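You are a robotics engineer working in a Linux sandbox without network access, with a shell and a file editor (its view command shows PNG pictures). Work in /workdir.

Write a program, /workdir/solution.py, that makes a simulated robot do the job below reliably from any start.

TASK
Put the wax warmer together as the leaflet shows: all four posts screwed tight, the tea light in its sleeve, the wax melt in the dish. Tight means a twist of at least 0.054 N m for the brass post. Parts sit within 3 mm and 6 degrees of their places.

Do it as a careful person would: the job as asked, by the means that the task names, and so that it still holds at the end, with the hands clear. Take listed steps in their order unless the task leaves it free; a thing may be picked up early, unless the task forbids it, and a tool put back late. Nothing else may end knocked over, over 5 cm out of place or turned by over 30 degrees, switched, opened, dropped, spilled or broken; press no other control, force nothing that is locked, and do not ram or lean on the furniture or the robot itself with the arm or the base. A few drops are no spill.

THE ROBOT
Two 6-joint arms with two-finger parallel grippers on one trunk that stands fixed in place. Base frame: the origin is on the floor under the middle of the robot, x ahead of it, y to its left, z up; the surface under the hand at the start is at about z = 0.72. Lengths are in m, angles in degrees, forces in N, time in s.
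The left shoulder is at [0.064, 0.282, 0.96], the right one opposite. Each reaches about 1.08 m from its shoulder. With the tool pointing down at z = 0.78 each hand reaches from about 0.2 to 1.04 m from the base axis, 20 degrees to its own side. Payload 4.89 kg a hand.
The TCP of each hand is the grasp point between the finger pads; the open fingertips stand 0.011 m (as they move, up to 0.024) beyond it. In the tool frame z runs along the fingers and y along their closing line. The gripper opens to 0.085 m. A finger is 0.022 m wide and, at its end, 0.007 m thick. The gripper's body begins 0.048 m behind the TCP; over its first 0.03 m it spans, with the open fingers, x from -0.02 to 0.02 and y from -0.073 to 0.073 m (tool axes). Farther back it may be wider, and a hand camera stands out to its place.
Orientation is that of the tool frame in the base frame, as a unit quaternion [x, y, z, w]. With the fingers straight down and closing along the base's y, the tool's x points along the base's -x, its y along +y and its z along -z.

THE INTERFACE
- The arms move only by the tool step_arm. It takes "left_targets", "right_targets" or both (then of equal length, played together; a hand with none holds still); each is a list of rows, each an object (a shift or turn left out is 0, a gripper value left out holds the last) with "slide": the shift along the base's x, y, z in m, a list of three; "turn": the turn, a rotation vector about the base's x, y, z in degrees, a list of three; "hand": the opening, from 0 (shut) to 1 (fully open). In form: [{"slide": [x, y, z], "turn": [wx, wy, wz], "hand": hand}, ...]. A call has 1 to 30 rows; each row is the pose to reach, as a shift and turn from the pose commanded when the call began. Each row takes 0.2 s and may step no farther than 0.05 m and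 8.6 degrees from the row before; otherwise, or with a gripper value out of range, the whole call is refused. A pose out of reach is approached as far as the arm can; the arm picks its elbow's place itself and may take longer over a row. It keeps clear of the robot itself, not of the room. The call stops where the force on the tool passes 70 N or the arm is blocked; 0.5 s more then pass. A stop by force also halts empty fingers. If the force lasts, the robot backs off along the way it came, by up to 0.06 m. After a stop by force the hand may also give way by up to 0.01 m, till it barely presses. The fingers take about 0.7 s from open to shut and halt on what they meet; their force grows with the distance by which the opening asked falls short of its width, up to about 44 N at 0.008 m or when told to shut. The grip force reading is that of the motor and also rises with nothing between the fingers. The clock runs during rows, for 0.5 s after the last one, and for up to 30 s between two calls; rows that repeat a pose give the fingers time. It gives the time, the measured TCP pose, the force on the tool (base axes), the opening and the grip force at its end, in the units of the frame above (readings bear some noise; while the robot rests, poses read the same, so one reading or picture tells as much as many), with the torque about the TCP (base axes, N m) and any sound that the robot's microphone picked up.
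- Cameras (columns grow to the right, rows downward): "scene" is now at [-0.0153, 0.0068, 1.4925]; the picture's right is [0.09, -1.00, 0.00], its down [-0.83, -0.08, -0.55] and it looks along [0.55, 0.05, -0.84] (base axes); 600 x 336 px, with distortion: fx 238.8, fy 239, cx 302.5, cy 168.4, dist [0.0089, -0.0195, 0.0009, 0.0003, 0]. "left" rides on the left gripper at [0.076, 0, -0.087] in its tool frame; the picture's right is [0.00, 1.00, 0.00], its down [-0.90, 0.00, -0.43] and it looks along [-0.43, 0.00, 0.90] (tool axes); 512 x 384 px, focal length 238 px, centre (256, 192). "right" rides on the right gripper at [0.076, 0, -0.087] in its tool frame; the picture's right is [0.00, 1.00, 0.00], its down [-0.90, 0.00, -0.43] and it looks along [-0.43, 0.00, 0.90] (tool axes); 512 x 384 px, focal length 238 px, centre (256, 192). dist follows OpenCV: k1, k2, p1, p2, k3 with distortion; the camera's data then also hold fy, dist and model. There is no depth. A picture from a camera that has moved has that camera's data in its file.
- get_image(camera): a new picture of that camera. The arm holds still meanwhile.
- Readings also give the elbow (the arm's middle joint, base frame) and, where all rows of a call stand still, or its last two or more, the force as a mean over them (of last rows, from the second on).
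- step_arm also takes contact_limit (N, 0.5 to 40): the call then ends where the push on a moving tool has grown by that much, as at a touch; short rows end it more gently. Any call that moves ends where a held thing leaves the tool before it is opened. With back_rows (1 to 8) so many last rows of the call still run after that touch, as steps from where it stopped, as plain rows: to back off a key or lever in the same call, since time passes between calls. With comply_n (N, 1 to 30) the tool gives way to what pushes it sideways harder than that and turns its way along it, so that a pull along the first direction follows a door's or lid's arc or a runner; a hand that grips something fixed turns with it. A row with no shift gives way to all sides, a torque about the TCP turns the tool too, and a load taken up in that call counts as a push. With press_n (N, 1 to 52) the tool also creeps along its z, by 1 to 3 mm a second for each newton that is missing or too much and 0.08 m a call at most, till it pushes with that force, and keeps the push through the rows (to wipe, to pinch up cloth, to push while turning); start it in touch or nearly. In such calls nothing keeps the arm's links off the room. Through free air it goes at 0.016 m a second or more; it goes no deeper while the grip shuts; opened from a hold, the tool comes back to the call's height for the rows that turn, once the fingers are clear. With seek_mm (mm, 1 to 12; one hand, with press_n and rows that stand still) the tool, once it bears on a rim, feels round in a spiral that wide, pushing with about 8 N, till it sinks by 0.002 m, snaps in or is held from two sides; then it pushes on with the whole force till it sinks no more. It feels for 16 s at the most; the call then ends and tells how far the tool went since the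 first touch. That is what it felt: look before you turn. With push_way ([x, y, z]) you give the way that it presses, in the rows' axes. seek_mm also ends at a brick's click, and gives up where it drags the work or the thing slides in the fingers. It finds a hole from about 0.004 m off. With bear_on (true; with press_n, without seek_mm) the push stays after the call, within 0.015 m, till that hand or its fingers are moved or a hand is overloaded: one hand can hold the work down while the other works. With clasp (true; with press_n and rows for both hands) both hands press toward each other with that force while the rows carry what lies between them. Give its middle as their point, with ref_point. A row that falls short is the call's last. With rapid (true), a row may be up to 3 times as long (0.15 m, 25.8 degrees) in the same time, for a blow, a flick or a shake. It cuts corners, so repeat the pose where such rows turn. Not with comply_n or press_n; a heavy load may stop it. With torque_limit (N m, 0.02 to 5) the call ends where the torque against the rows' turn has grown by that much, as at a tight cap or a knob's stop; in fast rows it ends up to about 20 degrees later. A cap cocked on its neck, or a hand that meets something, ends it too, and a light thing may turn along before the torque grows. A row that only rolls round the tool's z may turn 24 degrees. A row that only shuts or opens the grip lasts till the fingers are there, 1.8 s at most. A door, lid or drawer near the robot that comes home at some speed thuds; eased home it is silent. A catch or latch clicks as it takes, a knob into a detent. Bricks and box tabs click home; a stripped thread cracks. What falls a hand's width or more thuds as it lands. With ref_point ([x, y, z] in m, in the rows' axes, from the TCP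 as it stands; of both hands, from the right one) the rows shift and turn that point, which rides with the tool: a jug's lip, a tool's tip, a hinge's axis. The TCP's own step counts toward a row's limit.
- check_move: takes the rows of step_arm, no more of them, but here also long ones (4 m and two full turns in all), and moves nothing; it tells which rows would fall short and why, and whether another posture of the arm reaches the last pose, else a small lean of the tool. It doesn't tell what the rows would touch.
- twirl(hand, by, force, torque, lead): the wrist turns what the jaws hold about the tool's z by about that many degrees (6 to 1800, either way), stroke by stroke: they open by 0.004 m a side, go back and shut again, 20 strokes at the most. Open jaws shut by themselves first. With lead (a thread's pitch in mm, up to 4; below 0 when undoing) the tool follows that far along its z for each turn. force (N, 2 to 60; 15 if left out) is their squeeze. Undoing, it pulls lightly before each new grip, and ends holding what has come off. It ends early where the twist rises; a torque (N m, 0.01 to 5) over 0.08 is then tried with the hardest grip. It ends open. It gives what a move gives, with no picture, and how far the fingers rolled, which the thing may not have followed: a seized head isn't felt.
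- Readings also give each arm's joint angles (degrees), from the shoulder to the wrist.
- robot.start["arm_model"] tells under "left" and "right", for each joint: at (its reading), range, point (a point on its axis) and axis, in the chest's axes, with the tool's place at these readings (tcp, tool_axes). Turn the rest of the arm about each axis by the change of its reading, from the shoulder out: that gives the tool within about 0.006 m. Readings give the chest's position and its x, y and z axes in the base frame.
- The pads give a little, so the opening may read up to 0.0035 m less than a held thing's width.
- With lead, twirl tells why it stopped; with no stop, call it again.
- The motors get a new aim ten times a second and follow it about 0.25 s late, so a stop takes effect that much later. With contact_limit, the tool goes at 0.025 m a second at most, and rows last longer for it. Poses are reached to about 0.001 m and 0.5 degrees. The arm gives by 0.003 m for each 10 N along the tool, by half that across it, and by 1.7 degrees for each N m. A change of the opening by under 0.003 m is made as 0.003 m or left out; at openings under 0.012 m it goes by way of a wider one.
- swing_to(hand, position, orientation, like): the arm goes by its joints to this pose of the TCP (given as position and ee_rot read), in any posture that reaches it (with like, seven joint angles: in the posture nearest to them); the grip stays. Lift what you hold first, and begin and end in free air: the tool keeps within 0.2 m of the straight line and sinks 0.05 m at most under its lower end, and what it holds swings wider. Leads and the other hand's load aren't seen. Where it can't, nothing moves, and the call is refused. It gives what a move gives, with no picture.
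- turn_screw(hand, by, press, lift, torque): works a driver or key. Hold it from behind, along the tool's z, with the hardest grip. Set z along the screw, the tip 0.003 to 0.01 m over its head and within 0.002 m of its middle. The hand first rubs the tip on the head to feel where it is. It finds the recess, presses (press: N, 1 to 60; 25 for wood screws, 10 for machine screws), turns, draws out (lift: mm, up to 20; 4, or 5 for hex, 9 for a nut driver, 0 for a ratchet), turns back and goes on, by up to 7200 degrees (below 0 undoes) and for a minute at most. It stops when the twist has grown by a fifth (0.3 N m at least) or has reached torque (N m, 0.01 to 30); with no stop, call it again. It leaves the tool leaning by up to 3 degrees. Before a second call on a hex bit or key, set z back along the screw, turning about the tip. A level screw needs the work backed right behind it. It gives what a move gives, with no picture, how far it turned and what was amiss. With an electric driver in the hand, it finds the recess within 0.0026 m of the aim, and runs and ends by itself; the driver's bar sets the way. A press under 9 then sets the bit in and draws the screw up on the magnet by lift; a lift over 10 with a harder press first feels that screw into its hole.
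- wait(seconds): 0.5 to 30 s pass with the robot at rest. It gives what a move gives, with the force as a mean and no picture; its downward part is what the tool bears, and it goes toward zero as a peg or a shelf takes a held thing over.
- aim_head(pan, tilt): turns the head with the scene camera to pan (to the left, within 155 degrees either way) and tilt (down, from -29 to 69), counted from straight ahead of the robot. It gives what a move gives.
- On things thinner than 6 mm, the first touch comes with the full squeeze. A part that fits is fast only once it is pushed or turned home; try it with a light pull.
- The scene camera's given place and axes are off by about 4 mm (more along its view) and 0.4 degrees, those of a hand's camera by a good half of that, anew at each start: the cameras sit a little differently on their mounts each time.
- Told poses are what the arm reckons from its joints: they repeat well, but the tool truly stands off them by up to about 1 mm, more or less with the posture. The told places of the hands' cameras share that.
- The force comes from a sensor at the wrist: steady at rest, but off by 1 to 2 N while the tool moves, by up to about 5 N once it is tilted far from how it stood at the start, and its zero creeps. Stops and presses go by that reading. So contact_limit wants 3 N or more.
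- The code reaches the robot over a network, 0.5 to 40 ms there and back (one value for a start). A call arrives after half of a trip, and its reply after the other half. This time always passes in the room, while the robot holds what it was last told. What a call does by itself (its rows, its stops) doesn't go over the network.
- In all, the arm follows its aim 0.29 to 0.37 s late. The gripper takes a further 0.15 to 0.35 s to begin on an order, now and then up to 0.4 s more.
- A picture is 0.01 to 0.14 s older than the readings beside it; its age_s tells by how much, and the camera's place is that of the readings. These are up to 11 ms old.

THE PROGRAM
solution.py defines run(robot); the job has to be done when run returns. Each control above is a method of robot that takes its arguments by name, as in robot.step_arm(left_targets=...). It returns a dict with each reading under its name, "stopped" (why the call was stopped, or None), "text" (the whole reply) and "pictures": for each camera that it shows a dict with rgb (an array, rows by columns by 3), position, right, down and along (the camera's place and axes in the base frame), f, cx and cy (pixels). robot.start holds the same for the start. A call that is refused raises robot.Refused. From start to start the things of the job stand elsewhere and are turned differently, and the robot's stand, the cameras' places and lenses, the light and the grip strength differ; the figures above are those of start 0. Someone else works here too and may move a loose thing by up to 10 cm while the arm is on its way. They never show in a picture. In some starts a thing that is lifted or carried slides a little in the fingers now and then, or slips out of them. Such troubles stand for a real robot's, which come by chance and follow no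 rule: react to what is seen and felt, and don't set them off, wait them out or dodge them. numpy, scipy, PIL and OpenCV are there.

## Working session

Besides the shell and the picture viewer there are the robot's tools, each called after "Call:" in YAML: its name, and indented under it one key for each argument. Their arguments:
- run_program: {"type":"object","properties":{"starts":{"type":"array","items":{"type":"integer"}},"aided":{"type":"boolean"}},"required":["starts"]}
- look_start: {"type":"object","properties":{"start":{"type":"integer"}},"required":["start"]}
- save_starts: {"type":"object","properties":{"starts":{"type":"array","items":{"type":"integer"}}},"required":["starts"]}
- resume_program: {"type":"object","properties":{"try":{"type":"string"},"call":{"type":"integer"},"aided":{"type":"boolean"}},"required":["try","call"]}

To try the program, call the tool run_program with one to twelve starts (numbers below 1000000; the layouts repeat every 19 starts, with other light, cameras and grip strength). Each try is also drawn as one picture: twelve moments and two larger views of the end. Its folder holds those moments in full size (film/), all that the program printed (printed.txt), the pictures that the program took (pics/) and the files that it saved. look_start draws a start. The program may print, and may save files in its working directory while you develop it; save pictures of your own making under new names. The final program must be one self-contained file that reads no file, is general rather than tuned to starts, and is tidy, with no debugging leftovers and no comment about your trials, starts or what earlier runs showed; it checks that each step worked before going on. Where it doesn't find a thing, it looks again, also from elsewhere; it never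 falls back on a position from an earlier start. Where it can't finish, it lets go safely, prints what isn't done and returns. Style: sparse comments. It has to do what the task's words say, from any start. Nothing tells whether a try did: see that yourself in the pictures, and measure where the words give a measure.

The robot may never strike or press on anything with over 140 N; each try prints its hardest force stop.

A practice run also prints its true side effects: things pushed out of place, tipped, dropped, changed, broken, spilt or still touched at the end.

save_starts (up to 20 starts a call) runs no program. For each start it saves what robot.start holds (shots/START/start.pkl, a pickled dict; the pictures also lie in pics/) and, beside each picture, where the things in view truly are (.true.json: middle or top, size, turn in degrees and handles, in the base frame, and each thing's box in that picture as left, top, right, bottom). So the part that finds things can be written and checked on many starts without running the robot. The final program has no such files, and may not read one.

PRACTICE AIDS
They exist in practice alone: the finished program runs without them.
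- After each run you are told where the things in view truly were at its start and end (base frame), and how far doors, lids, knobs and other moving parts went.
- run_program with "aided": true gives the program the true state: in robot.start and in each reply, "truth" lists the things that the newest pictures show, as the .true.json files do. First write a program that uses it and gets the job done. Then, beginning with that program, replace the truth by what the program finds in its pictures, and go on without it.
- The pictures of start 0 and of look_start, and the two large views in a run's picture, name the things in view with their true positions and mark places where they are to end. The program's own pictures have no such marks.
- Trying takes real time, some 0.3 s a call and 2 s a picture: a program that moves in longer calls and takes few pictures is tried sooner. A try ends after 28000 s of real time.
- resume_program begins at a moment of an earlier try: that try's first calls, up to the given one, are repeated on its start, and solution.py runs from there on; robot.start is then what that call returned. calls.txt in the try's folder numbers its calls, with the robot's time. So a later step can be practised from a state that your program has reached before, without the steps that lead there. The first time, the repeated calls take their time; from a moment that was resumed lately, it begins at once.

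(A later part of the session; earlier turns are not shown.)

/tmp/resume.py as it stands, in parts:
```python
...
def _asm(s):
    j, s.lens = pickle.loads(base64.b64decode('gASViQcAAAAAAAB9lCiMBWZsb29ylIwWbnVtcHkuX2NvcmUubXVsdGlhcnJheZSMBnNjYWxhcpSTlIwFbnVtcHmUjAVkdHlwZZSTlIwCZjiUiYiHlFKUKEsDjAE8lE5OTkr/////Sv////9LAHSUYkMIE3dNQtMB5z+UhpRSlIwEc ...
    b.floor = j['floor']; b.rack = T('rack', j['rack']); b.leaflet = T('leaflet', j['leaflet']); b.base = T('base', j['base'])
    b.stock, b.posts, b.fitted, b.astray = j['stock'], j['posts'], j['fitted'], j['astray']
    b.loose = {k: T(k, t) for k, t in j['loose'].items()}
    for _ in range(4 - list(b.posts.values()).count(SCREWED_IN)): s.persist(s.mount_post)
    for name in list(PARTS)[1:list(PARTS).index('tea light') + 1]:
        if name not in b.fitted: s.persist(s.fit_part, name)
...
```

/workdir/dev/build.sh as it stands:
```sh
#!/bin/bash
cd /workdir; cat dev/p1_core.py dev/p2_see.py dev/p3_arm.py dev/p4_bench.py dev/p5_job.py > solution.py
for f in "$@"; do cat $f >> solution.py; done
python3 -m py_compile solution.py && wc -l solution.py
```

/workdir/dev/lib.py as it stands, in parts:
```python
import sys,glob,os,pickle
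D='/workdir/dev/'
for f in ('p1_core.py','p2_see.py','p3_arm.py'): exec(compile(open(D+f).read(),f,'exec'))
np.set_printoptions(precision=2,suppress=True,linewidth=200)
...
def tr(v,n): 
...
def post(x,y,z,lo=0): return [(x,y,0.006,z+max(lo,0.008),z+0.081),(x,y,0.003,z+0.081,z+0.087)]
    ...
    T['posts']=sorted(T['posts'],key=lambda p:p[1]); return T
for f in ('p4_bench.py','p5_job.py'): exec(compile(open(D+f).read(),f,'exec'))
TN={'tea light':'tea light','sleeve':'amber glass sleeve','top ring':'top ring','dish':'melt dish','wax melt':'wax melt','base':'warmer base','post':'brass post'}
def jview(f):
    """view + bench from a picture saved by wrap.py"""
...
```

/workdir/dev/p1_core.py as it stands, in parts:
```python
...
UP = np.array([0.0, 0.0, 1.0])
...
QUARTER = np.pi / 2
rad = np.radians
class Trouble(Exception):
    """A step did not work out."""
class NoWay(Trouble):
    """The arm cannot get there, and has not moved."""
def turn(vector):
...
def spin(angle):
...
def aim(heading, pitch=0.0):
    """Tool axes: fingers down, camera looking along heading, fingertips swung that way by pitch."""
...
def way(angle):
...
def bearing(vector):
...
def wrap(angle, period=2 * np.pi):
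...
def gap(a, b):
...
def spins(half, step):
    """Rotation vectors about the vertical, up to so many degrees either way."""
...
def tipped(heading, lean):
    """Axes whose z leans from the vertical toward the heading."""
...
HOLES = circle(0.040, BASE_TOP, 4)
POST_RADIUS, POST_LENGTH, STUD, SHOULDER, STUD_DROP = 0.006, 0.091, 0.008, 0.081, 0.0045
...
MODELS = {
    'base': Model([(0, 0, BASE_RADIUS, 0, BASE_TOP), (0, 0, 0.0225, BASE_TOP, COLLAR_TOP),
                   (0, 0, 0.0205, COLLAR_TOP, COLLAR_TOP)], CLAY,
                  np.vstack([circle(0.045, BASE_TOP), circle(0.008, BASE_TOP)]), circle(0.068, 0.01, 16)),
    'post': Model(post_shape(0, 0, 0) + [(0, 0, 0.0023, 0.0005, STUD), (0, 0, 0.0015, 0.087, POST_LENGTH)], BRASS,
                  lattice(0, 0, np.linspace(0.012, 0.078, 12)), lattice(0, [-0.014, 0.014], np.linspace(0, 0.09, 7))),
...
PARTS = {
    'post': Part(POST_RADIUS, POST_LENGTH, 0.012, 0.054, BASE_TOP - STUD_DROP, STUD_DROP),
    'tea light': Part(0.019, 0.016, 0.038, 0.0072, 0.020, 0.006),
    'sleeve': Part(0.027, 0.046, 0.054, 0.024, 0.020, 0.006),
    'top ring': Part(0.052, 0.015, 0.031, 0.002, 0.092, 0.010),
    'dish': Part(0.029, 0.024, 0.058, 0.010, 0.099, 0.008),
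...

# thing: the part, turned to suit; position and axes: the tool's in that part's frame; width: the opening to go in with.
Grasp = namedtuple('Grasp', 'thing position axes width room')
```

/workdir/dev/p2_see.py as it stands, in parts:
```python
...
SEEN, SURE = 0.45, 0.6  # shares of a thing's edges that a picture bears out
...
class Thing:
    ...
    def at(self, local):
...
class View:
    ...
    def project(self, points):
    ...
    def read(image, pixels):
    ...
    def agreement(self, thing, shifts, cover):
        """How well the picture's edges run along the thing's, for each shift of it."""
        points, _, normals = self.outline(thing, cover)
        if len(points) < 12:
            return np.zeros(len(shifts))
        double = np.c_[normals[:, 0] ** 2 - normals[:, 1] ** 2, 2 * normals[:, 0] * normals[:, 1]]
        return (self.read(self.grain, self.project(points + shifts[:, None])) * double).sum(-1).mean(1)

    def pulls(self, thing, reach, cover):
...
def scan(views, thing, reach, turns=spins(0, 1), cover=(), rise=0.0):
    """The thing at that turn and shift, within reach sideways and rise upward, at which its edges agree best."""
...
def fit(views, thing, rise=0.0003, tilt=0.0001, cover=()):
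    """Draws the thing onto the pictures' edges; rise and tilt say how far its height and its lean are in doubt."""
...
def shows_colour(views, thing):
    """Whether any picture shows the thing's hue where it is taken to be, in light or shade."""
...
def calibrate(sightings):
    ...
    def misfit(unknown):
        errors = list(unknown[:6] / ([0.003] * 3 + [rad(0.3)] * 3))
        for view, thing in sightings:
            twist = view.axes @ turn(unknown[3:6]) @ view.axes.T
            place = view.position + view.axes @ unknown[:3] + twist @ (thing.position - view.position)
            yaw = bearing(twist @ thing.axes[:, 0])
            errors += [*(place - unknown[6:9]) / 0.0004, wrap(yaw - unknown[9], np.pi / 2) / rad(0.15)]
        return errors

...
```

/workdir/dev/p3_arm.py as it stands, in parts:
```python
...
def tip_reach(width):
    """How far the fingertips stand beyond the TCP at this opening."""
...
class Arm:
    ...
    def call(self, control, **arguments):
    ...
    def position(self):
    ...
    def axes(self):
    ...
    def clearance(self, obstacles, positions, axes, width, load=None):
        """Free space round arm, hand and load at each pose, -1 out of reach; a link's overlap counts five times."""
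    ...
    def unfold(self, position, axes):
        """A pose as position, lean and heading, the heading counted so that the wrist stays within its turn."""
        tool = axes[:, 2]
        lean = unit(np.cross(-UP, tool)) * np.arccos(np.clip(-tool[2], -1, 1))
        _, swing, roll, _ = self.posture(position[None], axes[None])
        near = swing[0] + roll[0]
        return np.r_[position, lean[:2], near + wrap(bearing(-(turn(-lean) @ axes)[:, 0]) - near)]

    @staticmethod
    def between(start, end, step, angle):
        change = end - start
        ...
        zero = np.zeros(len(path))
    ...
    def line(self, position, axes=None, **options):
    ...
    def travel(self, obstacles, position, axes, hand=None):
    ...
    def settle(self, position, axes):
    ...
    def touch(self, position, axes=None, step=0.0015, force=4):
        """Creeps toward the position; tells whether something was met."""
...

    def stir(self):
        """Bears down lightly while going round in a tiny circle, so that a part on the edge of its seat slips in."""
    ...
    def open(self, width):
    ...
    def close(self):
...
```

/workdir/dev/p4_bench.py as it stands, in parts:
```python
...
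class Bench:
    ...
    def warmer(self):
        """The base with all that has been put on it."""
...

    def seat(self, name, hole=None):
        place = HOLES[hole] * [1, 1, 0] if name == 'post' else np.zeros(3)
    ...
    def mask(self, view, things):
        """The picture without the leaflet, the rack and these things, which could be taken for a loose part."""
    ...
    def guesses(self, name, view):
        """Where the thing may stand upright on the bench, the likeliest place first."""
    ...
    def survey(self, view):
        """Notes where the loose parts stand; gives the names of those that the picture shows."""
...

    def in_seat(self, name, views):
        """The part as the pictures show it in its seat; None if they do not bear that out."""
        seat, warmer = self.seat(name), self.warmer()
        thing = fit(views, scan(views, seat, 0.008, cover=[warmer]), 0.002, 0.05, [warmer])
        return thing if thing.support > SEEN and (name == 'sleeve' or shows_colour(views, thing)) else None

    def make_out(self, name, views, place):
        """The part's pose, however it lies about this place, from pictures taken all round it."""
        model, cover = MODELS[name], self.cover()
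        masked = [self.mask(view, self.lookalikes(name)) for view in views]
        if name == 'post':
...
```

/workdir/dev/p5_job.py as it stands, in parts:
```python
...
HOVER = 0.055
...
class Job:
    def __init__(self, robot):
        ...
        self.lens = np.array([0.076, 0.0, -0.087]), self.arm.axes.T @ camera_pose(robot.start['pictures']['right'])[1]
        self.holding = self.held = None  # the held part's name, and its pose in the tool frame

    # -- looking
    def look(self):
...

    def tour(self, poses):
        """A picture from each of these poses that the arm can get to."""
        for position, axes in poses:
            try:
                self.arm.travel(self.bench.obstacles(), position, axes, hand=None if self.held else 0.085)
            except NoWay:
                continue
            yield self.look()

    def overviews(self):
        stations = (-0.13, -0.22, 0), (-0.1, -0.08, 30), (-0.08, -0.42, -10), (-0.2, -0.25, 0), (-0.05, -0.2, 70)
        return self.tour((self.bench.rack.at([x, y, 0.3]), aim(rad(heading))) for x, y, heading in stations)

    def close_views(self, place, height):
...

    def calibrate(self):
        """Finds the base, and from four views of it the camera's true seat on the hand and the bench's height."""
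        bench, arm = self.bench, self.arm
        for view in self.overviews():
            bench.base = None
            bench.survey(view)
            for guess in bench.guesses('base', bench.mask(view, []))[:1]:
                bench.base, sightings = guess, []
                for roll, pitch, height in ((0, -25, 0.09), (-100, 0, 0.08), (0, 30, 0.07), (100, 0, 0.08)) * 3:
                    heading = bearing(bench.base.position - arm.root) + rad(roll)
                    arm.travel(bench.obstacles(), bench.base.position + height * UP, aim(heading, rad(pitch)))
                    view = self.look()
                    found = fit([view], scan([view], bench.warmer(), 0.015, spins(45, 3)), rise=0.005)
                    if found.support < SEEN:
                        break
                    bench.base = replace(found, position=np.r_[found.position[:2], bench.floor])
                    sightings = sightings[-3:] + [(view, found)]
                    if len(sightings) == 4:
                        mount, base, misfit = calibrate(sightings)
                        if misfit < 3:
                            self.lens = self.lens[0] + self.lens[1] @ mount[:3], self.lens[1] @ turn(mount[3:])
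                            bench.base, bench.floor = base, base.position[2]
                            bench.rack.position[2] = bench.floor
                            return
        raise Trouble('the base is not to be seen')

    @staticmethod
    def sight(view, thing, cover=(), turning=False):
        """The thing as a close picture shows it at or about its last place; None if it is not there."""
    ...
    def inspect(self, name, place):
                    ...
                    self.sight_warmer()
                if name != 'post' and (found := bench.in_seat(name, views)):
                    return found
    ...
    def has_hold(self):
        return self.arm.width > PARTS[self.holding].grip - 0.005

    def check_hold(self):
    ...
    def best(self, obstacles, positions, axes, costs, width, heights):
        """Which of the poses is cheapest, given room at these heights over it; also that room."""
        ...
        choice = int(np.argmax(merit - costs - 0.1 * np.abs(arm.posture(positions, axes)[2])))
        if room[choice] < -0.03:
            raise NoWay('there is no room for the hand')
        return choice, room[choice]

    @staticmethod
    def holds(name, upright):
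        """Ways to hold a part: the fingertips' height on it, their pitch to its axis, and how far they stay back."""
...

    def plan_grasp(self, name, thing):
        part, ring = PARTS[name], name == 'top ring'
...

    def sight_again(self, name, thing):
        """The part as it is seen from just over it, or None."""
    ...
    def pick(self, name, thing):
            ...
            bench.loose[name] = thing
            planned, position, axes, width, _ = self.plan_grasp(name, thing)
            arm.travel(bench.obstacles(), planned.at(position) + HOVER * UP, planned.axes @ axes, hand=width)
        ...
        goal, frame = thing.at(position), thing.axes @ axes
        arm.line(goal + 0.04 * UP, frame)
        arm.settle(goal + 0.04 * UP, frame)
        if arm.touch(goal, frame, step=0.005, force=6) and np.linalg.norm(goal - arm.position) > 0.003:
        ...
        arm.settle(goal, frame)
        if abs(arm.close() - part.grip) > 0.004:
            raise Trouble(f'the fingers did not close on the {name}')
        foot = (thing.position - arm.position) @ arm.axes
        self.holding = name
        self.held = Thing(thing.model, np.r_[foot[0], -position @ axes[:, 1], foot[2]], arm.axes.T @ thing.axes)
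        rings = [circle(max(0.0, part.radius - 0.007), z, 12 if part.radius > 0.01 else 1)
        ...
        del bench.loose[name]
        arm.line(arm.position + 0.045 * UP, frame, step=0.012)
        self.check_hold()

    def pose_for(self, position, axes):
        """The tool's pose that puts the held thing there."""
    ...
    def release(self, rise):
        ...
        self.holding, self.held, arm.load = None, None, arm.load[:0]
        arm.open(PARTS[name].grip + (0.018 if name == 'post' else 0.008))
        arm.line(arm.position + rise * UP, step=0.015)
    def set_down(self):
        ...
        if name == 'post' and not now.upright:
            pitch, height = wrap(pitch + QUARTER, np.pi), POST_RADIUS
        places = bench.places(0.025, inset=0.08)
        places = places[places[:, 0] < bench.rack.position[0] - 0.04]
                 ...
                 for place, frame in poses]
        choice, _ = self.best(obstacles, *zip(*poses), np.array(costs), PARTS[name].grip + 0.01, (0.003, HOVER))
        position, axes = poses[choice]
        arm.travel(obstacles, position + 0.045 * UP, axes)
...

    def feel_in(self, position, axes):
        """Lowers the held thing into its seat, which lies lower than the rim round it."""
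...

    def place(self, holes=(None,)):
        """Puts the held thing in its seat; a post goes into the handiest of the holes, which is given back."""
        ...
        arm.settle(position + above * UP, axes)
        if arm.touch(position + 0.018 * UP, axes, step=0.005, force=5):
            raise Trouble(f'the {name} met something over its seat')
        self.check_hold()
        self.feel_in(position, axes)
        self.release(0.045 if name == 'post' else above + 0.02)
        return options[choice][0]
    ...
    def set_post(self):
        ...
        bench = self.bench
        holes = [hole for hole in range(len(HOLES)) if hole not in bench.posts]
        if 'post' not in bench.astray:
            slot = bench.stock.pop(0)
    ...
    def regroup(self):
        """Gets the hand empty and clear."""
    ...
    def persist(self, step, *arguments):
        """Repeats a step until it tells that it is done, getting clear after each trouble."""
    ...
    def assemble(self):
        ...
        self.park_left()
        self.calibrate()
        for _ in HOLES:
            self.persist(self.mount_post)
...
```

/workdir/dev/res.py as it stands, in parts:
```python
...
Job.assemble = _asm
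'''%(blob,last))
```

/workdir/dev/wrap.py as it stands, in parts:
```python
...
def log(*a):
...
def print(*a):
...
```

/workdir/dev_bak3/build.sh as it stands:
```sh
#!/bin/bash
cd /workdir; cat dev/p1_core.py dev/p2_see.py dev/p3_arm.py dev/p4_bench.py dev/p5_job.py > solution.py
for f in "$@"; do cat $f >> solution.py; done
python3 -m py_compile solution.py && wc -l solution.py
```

View /tmp/b.png

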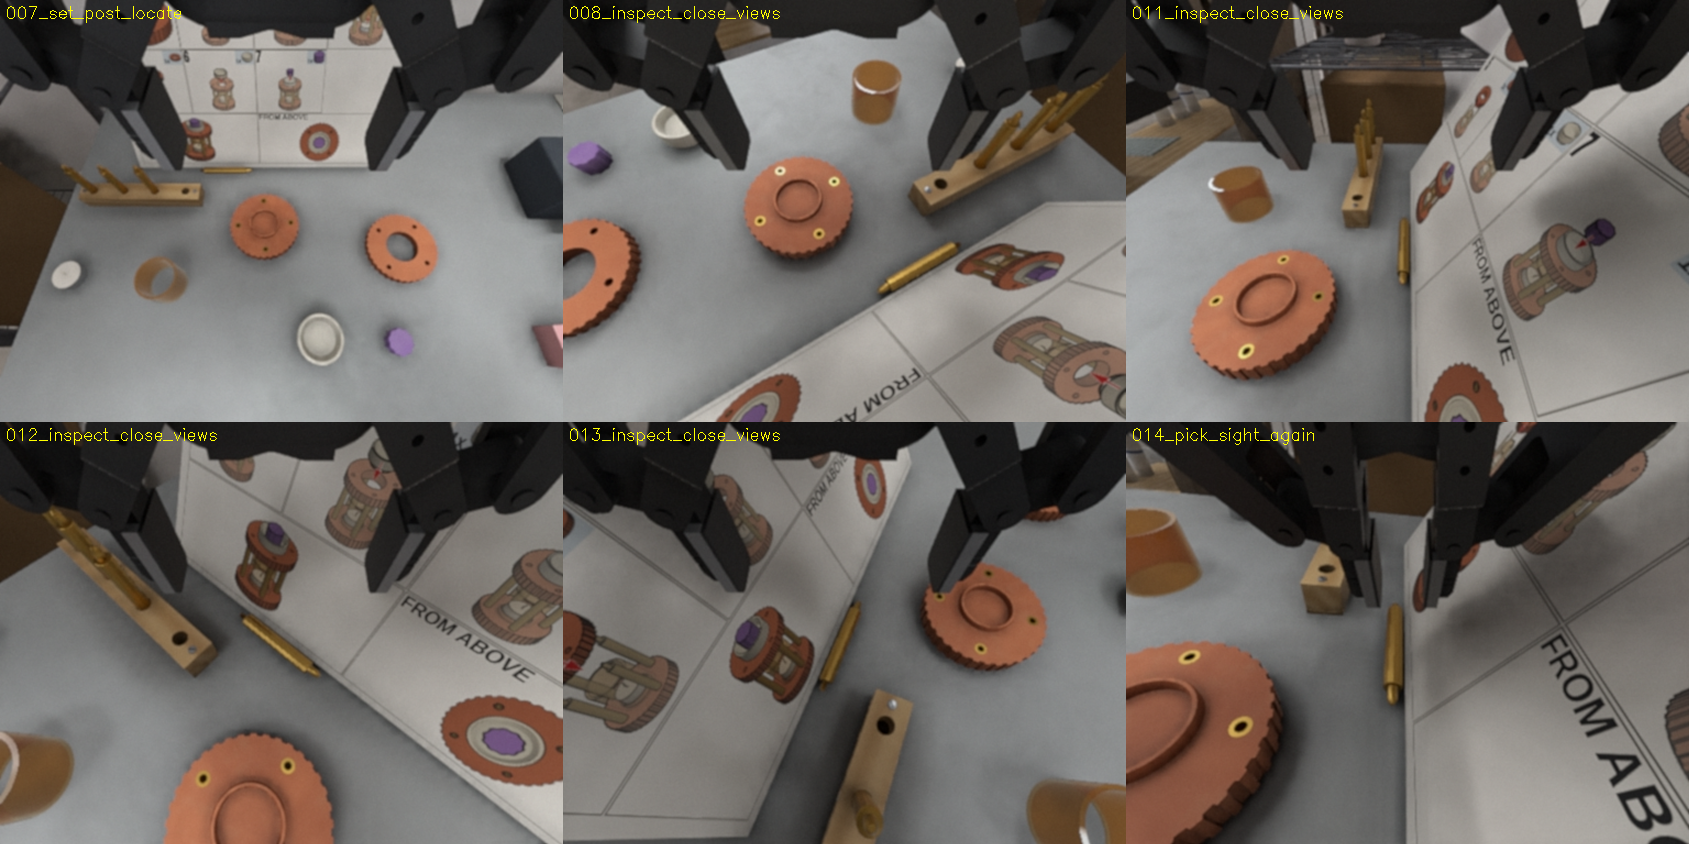

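```bash
cd /workdir; rm -rf dev_bak4; cp -r dev dev_bak4; python3 - <<'E'
import re
def sub(f,a,b,n=1):
    s=open(f).read(); assert s.count(a)>=1,(f,a); assert n!=1 or s.count(a)==1,(a,s.count(a)); open(f,'w').write(s.replace(a,b))
P1,P2,P3,P4,P5=['dev/'+x for x in ('p1_core.py','p2_see.py','p3_arm.py','p4_bench.py','p5_job.py')]
sub(P2,"""        return (self.read(self.grain, self.project(points + shifts[:, None])) * double).sum(-1).mean(1)
""","""        return np.concatenate([(self.read(self.grain, self.project(points + some[:, None])) * double).sum(-1).mean(1)
                               for some in np.array_split(shifts, 1 + len(shifts) // 500)])
""")
sub(P2,"errors = list(unknown[:6] / ([0.003] * 3 + [rad(0.3)] * 3))","errors = list(unknown[:6] / ([0.004, 0.004, 0.005] + [rad(0.4)] * 3))")
sub(P5,"""                    found = fit([view], scan([view], bench.warmer(), 0.015, spins(45, 3)), rise=0.005)
""","""                    found = scan([view], bench.warmer(), 0.02, rise=0.014)
                    found = fit([view], scan([view], found, 0.003, spins(45, 3)), rise=0.005)
""")
E
grep -h " calibrate (" runs/0[2-3]*/log.txt | sed 's/.*array(\[//; s/\]).*//' | sort -u | tr -d ' ' | tr '\n' ' '
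sed -i 's/s=scan(\[v\],b.warmer(),0.018,rise=0.016)/XX/' /tmp/t.py; cat > /tmp/t.py <<'E'
exec(open('dev/lib.py').read())
import time
rng=np.random.default_rng(0)
for R in sorted(glob.glob('runs/030_*')):
    fs=sorted(glob.glob(R+'/*_calibrate.pkl'))[1:5 if '71' not in R and '62' not in R else 4]
    out=[]
    for extra in (0,-0.007,0.007):
        o=[]
        for f in fs:
            v,b=jview(f); v.position=v.position+extra*v.axes[:,2]+(extra!=0)*rng.normal(size=3)*0.002
            t=tr(v,'warmer base')[0]; t0=time.time()
            s=scan([v],b.warmer(),0.02,rise=0.014)
            fo=fit([v],scan([v],s,0.003,spins(45,3)),rise=0.005)
            o.append('%.2f/%+.0f/%+.0f'%(fo.support,np.degrees(wrap(fo.yaw-rad(t['yaw']+45),QUARTER)),(fo.position[2]-0.72)*1000))
        out.append(' '.join(o))
    print(R[-2:],' | '.join(out),'%.1f'%(time.time()-t0))
E
echo; python3 /tmp/t.py
```

```text
0.2,-1.1,1.5 0.4,-3.1,-1. 0.6,2.4,-1.9 0.7,-0.2,0.6 1.,1.2,-0.4 1.4,0.3,-2. 2.,-0.7,0.5 2.6,-0.1,-1. 2.6,-0.3,-2.4 2.8,1.3,-0.8 2.9,0.,-1.9 2.9,0.8,-4. 3.7,1.6,-2.6 4.6,0.1,-3.1 -0.2,-2.7,2. -0.3,0.8,-0.6 -0.4,0.3,2.5 -0.4,-1.2,2.3 -0.6,0.7,-0.5 -0.6,2.3,-2. -0.6,-0.5,1. -0.7,0.4,2.6 -0.9,1.4,1.8 -1.3,1.7,-0.5 -1.3,-0.2,0.9 -1.5,0.9,3.2 -1.9,-2.1,0.9 -2.3,2.4,0.8 -2.4,2.4,1.2 -2.4,-1.9,2.4 -2.5,-1.1,2. -2.7,0.3,0.3 0.3,0.6,1.7 0.5,0.3,0.5 1.9,0.6,1. 
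58 0.69/+1/+1 0.59/+0/-0 0.56/+0/-2 0.73/+0/-0 | 0.70/+1/+5 0.59/+0/+5 0.56/+0/+2 0.73/+0/+7 | 0.71/+1/-8 0.59/+0/-6 0.56/+0/-6 0.73/+0/-6 1.6
62 0.70/+0/-3 0.66/+0/-3 0.63/-0/-4 | 0.71/+0/+8 0.67/+0/+4 0.63/-0/+2 | 0.70/+0/-9 0.66/+0/-11 0.62/-0/-4 2.9
63 0.72/-0/-3 0.59/-0/-2 0.51/-0/-2 0.66/-0/-2 | 0.72/-0/+6 0.59/-0/+4 0.52/-0/-0 0.66/-0/+5 | 0.71/-0/-6 0.59/-0/-10 0.52/-0/-4 0.66/-0/-11 1.4
64 0.74/+0/+3 0.69/+0/+4 0.57/+0/+3 0.78/-0/+4 | 0.75/+0/+11 0.69/+0/+13 0.57/+0/+10 0.77/+0/+10 | 0.75/+0/-5 0.69/+0/-3 0.58/+0/-0 0.78/+0/-2 1.4
65 0.84/+0/-6 0.67/+0/-4 0.65/+0/-1 0.79/+0/-4 | 0.83/+0/+3 0.68/+0/+1 0.65/+0/-0 0.79/+0/+0 | 0.84/+0/-13 0.67/+0/-6 0.65/+0/-8 0.78/+0/-8 1.3
66 0.76/+0/-3 0.68/+0/-3 0.65/+0/-2 0.75/+0/-3 | 0.75/+0/+5 0.68/+0/+4 0.64/+0/-1 0.74/+0/+3 | 0.75/+0/-11 0.68/+0/-11 0.66/+0/-5 0.74/+0/-9 1.5
67 0.82/+0/-0 0.68/+1/+2 0.64/+1/+2 0.82/+1/+1 | 0.81/+0/+3 0.68/+1/+7 0.64/+1/+6 0.82/+1/+6 | 0.82/+0/-4 0.68/+1/-8 0.64/+1/-4 0.82/+1/-3 1.5
68 0.72/+0/+1 0.67/+0/+2 0.61/+1/+1 0.76/+0/+2 | 0.72/+0/+9 0.66/+0/+7 0.61/+1/+4 0.75/+0/+7 | 0.72/+0/-7 0.67/+0/-6 0.60/+1/-3 0.75/+0/-7 1.7
71 0.73/+0/-6 0.66/+0/-6 0.57/+0/-6 | 0.73/+0/-1 0.65/+0/+2 0.59/+0/-2 | 0.73/+0/-11 0.66/+0/-11 0.59/+0/-9 3.1
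73 0.76/+0/+2 0.70/+0/+2 0.65/+0/+2 0.77/+0/+2 | 0.76/+0/+10 0.70/+0/+9 0.65/+0/+7 0.77/+0/+8 | 0.76/+0/-4 0.70/+0/-5 0.63/+0/+0 0.75/+0/-3 1.7
76 0.78/+0/+1 0.65/+0/+0 0.59/+0/-1 0.79/+0/+0 | 0.78/+0/+7 0.65/+0/+8 0.58/+0/+5 0.79/+0/+4 | 0.77/+0/-8 0.66/+0/-7 0.56/+0/-7 0.78/+0/-5 1.4
79 0.77/-0/+0 0.68/-0/+1 0.58/-0/+1 0.77/-0/+1 | 0.77/-0/+7 0.68/-0/+7 0.59/-0/+6 0.78/-0/+8 | 0.77/-0/-9 0.68/-0/-3 0.59/-0/-3 0.77/-0/-11 2.0
```

```bash
cd /workdir; cat > dev/edit.py <<'E'
P1,P2,P3,P4,P5=['/workdir/dev/'+x for x in ('p1_core.py','p2_see.py','p3_arm.py','p4_bench.py','p5_job.py')]
def sub(f,a,b):
    s=open(f).read(); assert s.count(a)==1,(a,s.count(a)); open(f,'w').write(s.replace(a,b))
def between(f,a,b,new):
    s=open(f).read(); assert s.count(a)==1,(a,s.count(a)); i=s.index(a); k=s.index(b,i); open(f,'w').write(s[:i]+new+s[k:])
E
python3 - <<'E'
exec(open('/workdir/dev/edit.py').read())
between(P5,"    def tour(self, poses):","    def overviews(self):",'''    def tour(self, poses):
        """A picture from each of these poses that the arm can get to."""
        for position, axes in poses:
            obstacles = self.bench.obstacles()
            if self.arm.clearance(obstacles, position, axes, 0.085) < 0.005:
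                continue
            try:
                self.arm.travel(obstacles, position, axes, hand=None if self.held else 0.085)
            except NoWay:
                continue
            yield self.look()

''')
between(P5,"    def calibrate(self):","    @staticmethod\n    def sight(",'''    def calibrate(self):
        """Finds the base, and from four views of it the camera's true seat on the hand and the bench's height."""
        bench, arm = self.bench, self.arm
        for overview in self.overviews():
            bench.base = None
            bench.survey(overview)
            for guess in bench.guesses('base', bench.mask(overview, []))[:1]:
                bench.base, sightings, outward = guess, [], bearing(guess.position - arm.root)
                stances = (0, -25, 0.09), (-100, 0, 0.08), (0, 30, 0.07), (100, 0, 0.08)
                for view in self.tour((bench.base.position + height * UP, aim(outward + rad(roll), rad(pitch)))
                                      for roll, pitch, height in stances * 3):
                    found = scan([view], bench.warmer(), 0.02, rise=0.014)
                    found = fit([view], scan([view], found, 0.003, spins(45, 3)), rise=0.005)
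                    if found.support < 0.35:
                        break
                    bench.base = replace(found, position=np.r_[found.position[:2], bench.floor])
                    sightings = sightings[-3:] + [(view, found)]
                    if len(sightings) == 4:
                        mount, base, misfit = calibrate(sightings)
                        if misfit < 3:
                            self.lens = self.lens[0] + self.lens[1] @ mount[:3], self.lens[1] @ turn(mount[3:])
                            bench.base, bench.floor = base, base.position[2]
                            bench.rack.position[2] = bench.floor
                            return True
        raise Trouble('the base is not to be seen')

''')
sub(P5,"        self.calibrate()\n","        self.persist(self.calibrate)\n")
sub(P5,"                if name != 'post' and (found := bench.in_seat(name, views)):","                if found := bench.in_seat(name, views):")
between(P4,"    def in_seat(self, name, views):","    def make_out(",'''    def in_seat(self, name, views):
        """The part as the pictures show it in its seat; None if they do not bear that out."""
        warmer = self.warmer()
        for hole in self.free_holes() if name == 'post' else [None]:
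            thing = fit(views, scan(views, self.seat(name, hole), 0.008, cover=[warmer]), 0.002, 0.05, [warmer])
            if thing.support > SEEN and (name in ('post', 'sleeve') or shows_colour(views, thing)):
                return thing
        return None

''')
sub(P4,"    def seat(self, name, hole=None):",'''    def free_holes(self):
        return [hole for hole in range(len(HOLES)) if hole not in self.posts]

    def seat(self, name, hole=None):''')
sub(P5,"        holes = [hole for hole in range(len(HOLES)) if hole not in bench.posts]\n","        holes = bench.free_holes()\n")
E
cat > /tmp/t.py <<'E'
exec(open('dev/lib.py').read())
# all triples of close views for posts near the warmer
for R in sorted(glob.glob('runs/0[23]*')):
    if not os.path.exists(R+'/log.txt'): continue
    grp=[];n=0
    for l in open(R+'/log.txt'):
        w=l.split()
        if len(w)>3 and w[1]=='pic' and 'close_views' in w[3]: grp.append('%s/%03d_%s.pkl'%(R,int(w[2]),w[3]))
        elif len(w)>1 and w[1] in('make_out','in_seat') and grp:
            try: vb=[jview(f) for f in grp[-3:]]
            except Exception as e: grp=[]; continue
            b=vb[0][1]; vs=[v for v,_ in vb]; g=grp; grp=[]
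            if 'post' not in b.astray or not vs[0].q['truth']: continue
            t=[x for v in vs for x in tr(v,'warmer base')]
            if not t or gap(vs[1].position,t[0]['centre'])>0.2: continue
            n+=1
            if n>3: continue
            if gap(t[0]['centre'],b.base.position)>0.004: b.base=Thing(MODELS['base'],np.r_[t[0]['centre'][:2],b.floor],spin(rad(t[0]['yaw']+45)))
            w_=b.warmer(); o=[]
            for h in b.free_holes():
                s=b.seat('post',h); th=fit(vs,scan(vs,s,0.008,cover=[w_]),0.002,0.05,[w_])
                real=any(np.linalg.norm(s.at([0,0,0.0455])-x['centre'])<0.008 for v in vs for x in tr(v,'brass post'))
                o.append('%s%.2f(%.0f)'%('*'*real,th.support,1000*np.linalg.norm(th.position-s.position)))
            print(g[-1][5:24],o)
E
python3 /tmp/t.py
```

```text
020_start22/010_ins ['0.13(3)', '0.17(2)', '0.13(2)', '0.16(1)']
020_start24/010_ins ['0.17(1)', '0.21(9)', '0.26(3)', '0.26(1)']
020_start30/010_ins ['0.18(2)', '0.16(3)', '0.11(1)', '0.11(2)']
020_start30/013_ins ['0.15(4)', '0.24(10)', '0.13(1)', '0.15(1)']
020_start7/010_insp ['0.12(11)', '0.16(2)', '0.15(0)', '0.10(3)']
020_start7/013_insp ['0.20(1)', '0.12(0)', '0.15(2)', '0.12(2)']
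021_start31/010_ins ['0.46(1)', '0.17(1)', '0.10(1)', '0.23(1)']
021_start31/017_ins ['0.12(2)', '0.15(3)', '0.14(2)', '0.14(2)']
021_start31/020_ins ['0.20(1)', '0.13(2)', '0.23(2)', '0.22(3)']
021_start32/019_ins ['0.00(11)']
021_start32/026_ins ['0.18(2)']
021_start32/028_ins ['0.00(11)']
021_start33/010_ins ['0.20(1)', '0.21(4)', '0.00(11)', '0.00(10)']
021_start33/017_ins ['0.12(2)', '0.13(2)', '0.15(1)', '0.13(2)']
021_start33/020_ins ['0.14(3)', '0.08(4)', '0.11(2)', '0.15(2)']
021_start34/016_ins ['0.32(3)', '0.00(11)']
021_start34/019_ins ['0.29(8)', '0.35(0)']
021_start35/010_ins ['0.14(2)', '0.18(8)', '0.09(1)', '0.19(2)']
021_start35/014_ins ['0.12(2)', '0.22(9)', '0.13(2)', '0.20(2)']
021_start35/018_ins ['0.13(3)', '0.22(2)', '0.13(2)', '0.22(2)']
021_start36/010_ins ['0.13(3)', '0.21(1)', '0.08(10)', '0.10(4)']
021_start37/016_ins ['0.00(11)', '0.00(10)']
021_start37/022_ins ['0.00(11)', '0.00(10)']
021_start37/028_ins ['0.00(11)', '0.00(10)']
022_start52/020_ins ['0.16(2)']
022_start52/023_ins ['0.31(7)']
022_start59/018_ins ['0.15(2)', '0.08(1)']
022_start59/021_ins ['0.18(1)', '0.18(1)']
030_start62/015_ins ['0.15(1)', '0.18(4)', '*0.73(1)', '0.14(1)']
030_start62/023_ins ['0.24(2)', '*0.69(1)', '0.19(1)', '0.16(1)']
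030_start62/026_ins ['0.20(1)', '*0.63(1)', '0.10(3)', '0.17(3)']
030_start63/010_ins ['0.11(2)', '0.11(1)', '0.09(1)', '0.12(2)']
030_start63/013_ins ['0.23(3)', '0.11(1)', '0.09(2)', '0.16(4)']
030_start63/018_ins ['0.27(3)', '0.13(1)', '0.09(2)', '0.14(3)']
030_start64/019_ins ['0.00(10)']
```

```bash
cd /workdir; python3 - <<'E'
exec(open('/workdir/dev/edit.py').read())
sub(P4,"            if thing.support > SEEN and (name in ('post', 'sleeve') or shows_colour(views, thing)):",
"            if thing.support > SEEN + 0.08 * (name == 'post') and (name in ('post', 'sleeve') or shows_colour(views, thing)):")
sub(P3,"    def stir(self):",'''    def weight(self):
        return -self.call('wait', seconds=0.5)[self.name + '_ft_force'][2]

    def stir(self):''')
between(P5,"    def feel_in(self, position, axes):","    def place(self",'''    def has_caught(self, weight):
        """Lifts the held thing off its rim; tells whether the base came along, as with a post that is in its thread."""
        arm, rise = self.arm, PARTS[self.holding].rim + 0.003
        arm.line(arm.position + rise * UP, step=0.006)
        return self.holding == 'post' and arm.weight() > weight + 2 and arm.touch(arm.position - 2 * rise * UP, force=3)

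    def feel_in(self, position, axes):
        """Lowers the held thing into its seat, which lies lower than the rim round it."""
        arm, name = self.arm, self.holding
        rim, ahead = PARTS[name].rim, bearing(axes[:, 1]) + QUARTER
        levels, start, weight = [rim], 0.018, arm.weight()
        if arm.touch(position + start * UP, axes, step=0.005, force=5):
            if self.has_caught(weight):
                return
            raise Trouble(f'the {name} met something over its seat')
        for far, angle in ((0, 0), (2.5, 0), (2.5, 180), (0, 0), (2.5, 60), (2.5, 240), (2.5, 120), (2.5, 300), (5, 0), (5, 180)):
            aimed = position + 0.001 * far * way(ahead + rad(angle))
            arm.settle(aimed + start * UP, axes)
            self.check_hold()
            met = arm.touch(aimed - 0.005 * UP, axes)
            self.check_hold()
            if not met:
                raise Trouble(f'the {name} met nothing')
            if name == 'wax melt':
                return
            levels.append(arm.position[2] - position[2])
            level = max(levels[-3:])
            if levels[-1] > level - 0.7 * rim:
                arm.stir()
            if arm.position[2] - position[2] < level - rim / 2 or self.has_caught(weight):
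                return
            start = arm.position[2] - position[2]
        raise Trouble(f'the {name} does not go in')

''')
sub(P5,"""        if arm.touch(position + 0.018 * UP, axes, step=0.005, force=5):
            raise Trouble(f'the {name} met something over its seat')
        self.check_hold()
        self.feel_in(position, axes)
""","""        self.feel_in(position, axes)
""")
# end grasp
sub(P1,"""# thing: the part, turned to suit; position and axes: the tool's in that part's frame; width: the opening to go in with.
Grasp = namedtuple('Grasp', 'thing position axes width room')""",
"""# thing: the part, turned to suit; position and axes: the tool's in that part's frame; width: the opening to go in with.
Grasp = namedtuple('Grasp', 'thing position axes grip width room', defaults=(0.0, 0.0))""")
between(P5,"    def plan_grasp(self, name, thing):","    def sight_again(",'''    def side_grasps(self, name, thing):
        """Grasps across the part's axis, each with its cost."""
        part, ring = PARTS[name], name == 'top ring'
        for height, pitch, back in self.holds(name, thing.upright):
            axes = aim(QUARTER / 2, rad(pitch))
            position = (height + 0.008) * UP + (0.008 - tip_reach(part.grip)) * axes[:, 2] + 0.0364 * ring * axes[:, 1]
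            position -= back * way(QUARTER / 2)
            for angle in np.arange(0, 360, 90 if ring else 2 if back else 5):
                turned = replace(thing, axes=thing.axes @ spin(rad(angle)))
                frame = turned.axes @ axes
                if frame[2, 2] < -0.3 and (ring or abs(frame[2, 1]) < 0.1):
                    lowest = (turned.at(position) + tip_reach(part.grip) * frame[:, 2])[2] - 0.011 * abs(frame[2, 0])
                    lift = max(0.0, self.bench.floor + 0.0012 - lowest)
                    cost = (0.04 * abs(pitch) + 2 * (pitch != 0) - 1.2 * (name == 'post' and -76 < pitch < 0)
                            + 100 * (lift + back) + 30 * abs(height - part.tips) + 10 * abs(frame[2, 1]))
                    yield Grasp(turned, position + lift * turned.axes[2], axes, part.grip), cost

    @staticmethod
    def end_grasps(post):
        """Grasps of a lying post by its two shoulders, just over pin and stud, each with its cost."""
        grip = SHOULDER - STUD
        for side, aside, angle in product((-1, 1), (-0.006, 0, 0.006), range(0, 360, 5)):
            axes, turned = turn([side * QUARTER, 0, 0]), replace(post, axes=post.axes @ spin(rad(angle)))
            position = (STUD + grip / 2) * UP - (tip_reach(grip) + 0.0026) * axes[:, 2] + aside * axes[:, 0]
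            lean = np.arccos(-(turned.axes @ axes)[2, 2])
            if lean < rad(22):
                yield Grasp(turned, position, axes, grip), 3 * lean + 100 * abs(aside)

    def choose_grasp(self, name, options, spares):
        """The handiest of the grasps, opened as wide as there is room for; those that have failed count less."""
        grasps, costs = zip(*options)
        poses = [each.thing.at(each.position) for each in grasps], [each.thing.axes @ each.axes for each in grasps]
        costs = np.array(costs) + [0.1 * (3 - np.trace(frame.T @ self.arm.axes)) for frame in poses[1]]
        for position, axes in self.misses:
            costs += 2 * (np.linalg.norm(poses[0] - position, axis=1) < 0.01) * ((poses[1] * axes).sum((1, 2)) > 2.9)
        for width in grasps[0].grip + np.array(spares):
            choice, room = self.best(self.bench.obstacles(name), *poses, costs, width, (0, 0.025, HOVER))
            if room > 0.01:
                break
        return grasps[choice]._replace(width=width, room=room)

    def plan_grasp(self, name, thing):
        kinds, plans = [(self.side_grasps(name, thing), (0.016 if name in ('post', 'top ring') else 0.022, 0.009))], []
        if name == 'post' and abs(thing.axes[2, 2]) < 0.3:
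            kinds.append((self.end_grasps(thing), (0.009,)))
        for options, spares in kinds:
            options = list(options)
            if options and not any(plan.room > -0.002 for plan in plans):
                plans.append(self.choose_grasp(name, options, spares))
        if not any(plan.room > -0.03 for plan in plans):
            raise NoWay(f'the {name} lies so that it cannot be gripped')
        return max(plans, key=lambda plan: plan.room)

''')
sub(P5,"""        if room[choice] < -0.03:
            raise NoWay('there is no room for the hand')
        return choice, room[choice]
""","""        return choice, room[choice]
""")
sub(P5,"""        choice, _ = self.best(obstacles, *zip(*poses), np.array(costs), PARTS[name].grip + 0.01, (0.003, HOVER))
""","""        choice, room = self.best(obstacles, *zip(*poses), np.array(costs), self.grip + 0.01, (0.003, HOVER))
        if room < -0.015:
            raise NoWay(f'there is no room to put the {name} down')
""")
sub(P5,"        self.holding = self.held = None  # the held part's name, and its pose in the tool frame\n",
"""        self.holding = self.held = self.grip = None  # the held part's name, its pose in the tool frame and its width
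        self.misses = []  # the tool's poses at grasps that failed
""")
sub(P5,"self.arm.width > PARTS[self.holding].grip - 0.005","self.arm.width > self.grip - 0.005")
sub(P5,"planned, position, axes, width, _ = self.plan_grasp(name, thing)","planned, position, axes, grip, width, _ = self.plan_grasp(name, thing)")
sub(P5,"""        arm.line(goal + 0.04 * UP, frame)
""","""        self.misses.append((goal, frame))
        arm.line(goal + 0.04 * UP, frame)
""")
sub(P5,"abs(arm.close() - part.grip) > 0.004:\n            raise Trouble(f'the fingers did not close on the {name}')","abs(arm.close() - grip) > 0.004:\n            raise Trouble(f'the fingers did not close on the {name}')")
sub(P5,"        self.holding = name\n","        self.holding, self.grip = name, grip\n")
sub(P5,"""        arm.line(arm.position + 0.045 * UP, frame, step=0.012)
        self.check_hold()
""","""        arm.line(arm.position + 0.045 * UP, frame, step=0.012)
        self.check_hold()
        self.misses.pop()
""")
sub(P5,"arm.open(PARTS[name].grip + (0.018 if name == 'post' else 0.008))","arm.open(self.grip + (0.018 if name == 'post' else 0.008))")
sub(P5,"            pitch, height = wrap(pitch + QUARTER, np.pi), POST_RADIUS\n","            pitch, height = wrap(pitch + QUARTER, np.pi) * (self.grip == PARTS[name].grip), POST_RADIUS\n")
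E
cat > /tmp/t.py <<'E'
exec(open('dev/lib.py').read())
v,b=jview(glob.glob('/workdir/runs/030_start63/014*.pkl')[0])
class Rb: pass
r=Rb(); r.start=dict(v.q['state'],pictures={'right':v.q})
j=Job(r); j.bench=b; b.loose.pop('post')
import time
rk=b.rack.position
for x,y,h in [(0.695,0.183,-90),(0.695,0.093,90),(0.663,0.26,-90),(0.663,0.21,90),(0.675,0.24,-90),(0.69,0.26,90),(0.617,0.3,-90),(0.617,0.25,90),(0.61,0.25,90),(0.60,0.162,0),(0.69,0.0,-80),(0.695,-0.05,90)]:
    T=Thing(MODELS['post'],np.array([x,y,b.floor+0.006]),tipped(rad(h),QUARTER)); t0=time.time()
    try:
        g=j.plan_grasp('post',T); F=g.thing.axes@g.axes
        print(x,y,h,'grip',g.grip,'room %.4f'%g.room,'tool',F[:,2],'heading %.0f'%np.degrees(bearing(-F[:,0])),(g.thing.at(g.position)-T.at([0,0,0.0445]))*1000,'%.1f'%(time.time()-t0))
    except NoWay as e: print(x,y,h,e)
E
python3 /tmp/t.py
```

```text
0.695 0.183 -90 grip 0.07300000000000001 room 0.0025 tool [-0. -0. -1.] heading 0 [-6.    0.   17.11] 0.2
0.695 0.093 90 grip 0.07300000000000001 room 0.0025 tool [ 0.  0. -1.] heading -0 [-6.    0.   17.11] 0.2
0.663 0.26 -90 grip 0.07300000000000001 room 0.0029 tool [-0.17 -0.   -0.98] heading 0 [ 8.88  0.   15.8 ] 0.2
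0.663 0.21 90 grip 0.07300000000000001 room -0.0018 tool [ 0.  0. -1.] heading -0 [ 6.    0.   17.11] 0.2
0.675 0.24 -90 grip 0.07300000000000001 room 0.0056 tool [-0. -0. -1.] heading 0 [ 0.    0.   17.11] 0.2
0.69 0.26 90 grip 0.012 room -0.0043 tool [ 0.08  0.34 -0.94] heading 92 [-1.31 25.03 21.41] 0.2
0.617 0.3 -90 grip 0.07300000000000001 room 0.0036 tool [ 0.17 -0.   -0.98] heading 0 [-8.88  0.   15.8 ] 0.2
0.617 0.25 90 grip 0.07300000000000001 room 0.0036 tool [ 0.17  0.   -0.98] heading -0 [-8.88  0.   15.8 ] 0.2
0.61 0.25 90 grip 0.07300000000000001 room 0.0074 tool [ 0.  0. -1.] heading -0 [-6.    0.   17.11] 0.2
0.6 0.162 0 grip 0.012 room 0.0051 tool [-0.17 -0.   -0.98] heading -0 [33.28  0.   20.74] 0.2
0.69 0.0 -80 grip 0.07300000000000001 room -0.0093 tool [-0. -0. -1.] heading 10 [-5.91 -1.04 17.11] 0.2
0.695 -0.05 90 grip 0.07300000000000001 room 0.0004 tool [ 0.  0. -1.] heading -0 [-6.    0.   17.11] 0.2
```

```bash
cd /workdir; python3 - <<'E'
exec(open('/workdir/dev/edit.py').read())
sub('/workdir/dev/res.py',"    for _ in range(4 - list(","""    if j['holding']:
        s.holding, s.held, s.grip, s.arm.load = j['holding'], T(j['holding'], j['held']), PARTS[j['holding']].grip, j['load']
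        try:
            h = s.place(b.free_holes() if s.holding == 'post' else (None,))
            if h is not None: b.posts[h] = PARTS['post'].seat
        except Trouble as e: print('Trouble', e); s.regroup()
    if %r == 'one':
        s.persist(s.mount_post); return
    for _ in range(4 - list(""")
sub('/workdir/dev/res.py',"%(blob,last))","%(blob,last,last))")
E
python3 dev/res.py runs/030_start63/007_set_post_locate.pkl one; dev/build.sh dev/wrap.py /tmp/resume.py
```

```text
1563 solution.py
```

Call:
resume_program:
  try: "030_start63"
  call: 33
  aided: true

```text
start 63: the program ran to its end; ended at 467 s after 199 calls; force stops 0; side effects: none; picture: runs/031_start63/film.png
truly, at the start (base frame, m): warmer base middle [0.588, 0.067, 0.733], turned -41.0 degrees; tea light middle [0.511, 0.344, 0.728], turned 36.0 degrees; amber glass sleeve middle [0.502, 0.203, 0.743], turned -41.0 degrees; top ring middle [0.555, -0.139, 0.727], turned -84.0 degrees; melt dish middle [0.432, -0.009, 0.732], turned 163.0 degrees; wax melt middle [0.428, -0.111, 0.73], turned -50.0 degrees; brass post middle [0.64, 0.337, 0.769], turned -90.0 degrees; brass post middle [0.64, 0.289, 0.769], turned -90.0 degrees; brass post middle [0.64, 0.241, 0.769], turned -90.0 degrees; brass post middle [0.64, 0.193, 0.769], turned -90.0 degrees; wax warmer leaflet middle [0.797, 0.08, 0.848], turned -89.0 degrees; wax melt box middle [0.425, -0.335, 0.736], turned -88.0 degrees; address label middle [0.618, -0.415, 0.795], turned -90.0 degrees; cedar candle tin middle [0.51, -0.41, 0.741], turned -90.0 degrees; lid middle [0.58, 0.703, 0.929], turned -90.0 degrees; label feeder middle [0.656, -0.415, 0.757], turned -90.0 degrees
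truly, at the end (base frame, m): warmer base middle [0.589, 0.067, 0.733], turned -42.0 degrees; tea light middle [0.511, 0.344, 0.728], turned 36.0 degrees; amber glass sleeve middle [0.502, 0.203, 0.743], turned -41.0 degrees; top ring middle [0.555, -0.139, 0.727], turned -84.0 degrees; melt dish middle [0.432, -0.009, 0.732], turned 163.0 degrees; wax melt middle [0.428, -0.111, 0.73], turned -50.0 degrees; brass post middle [0.64, 0.337, 0.769], turned -90.0 degrees; brass post middle [0.64, 0.289, 0.769], turned -90.0 degrees; brass post middle [0.64, 0.241, 0.769], turned -90.0 degrees; brass post middle [0.629, 0.069, 0.778], turned 134.0 degrees; wax warmer leaflet middle [0.797, 0.08, 0.848], turned -89.0 degrees
Trouble: the post does not go in.
The wax warmer is assembled.
```

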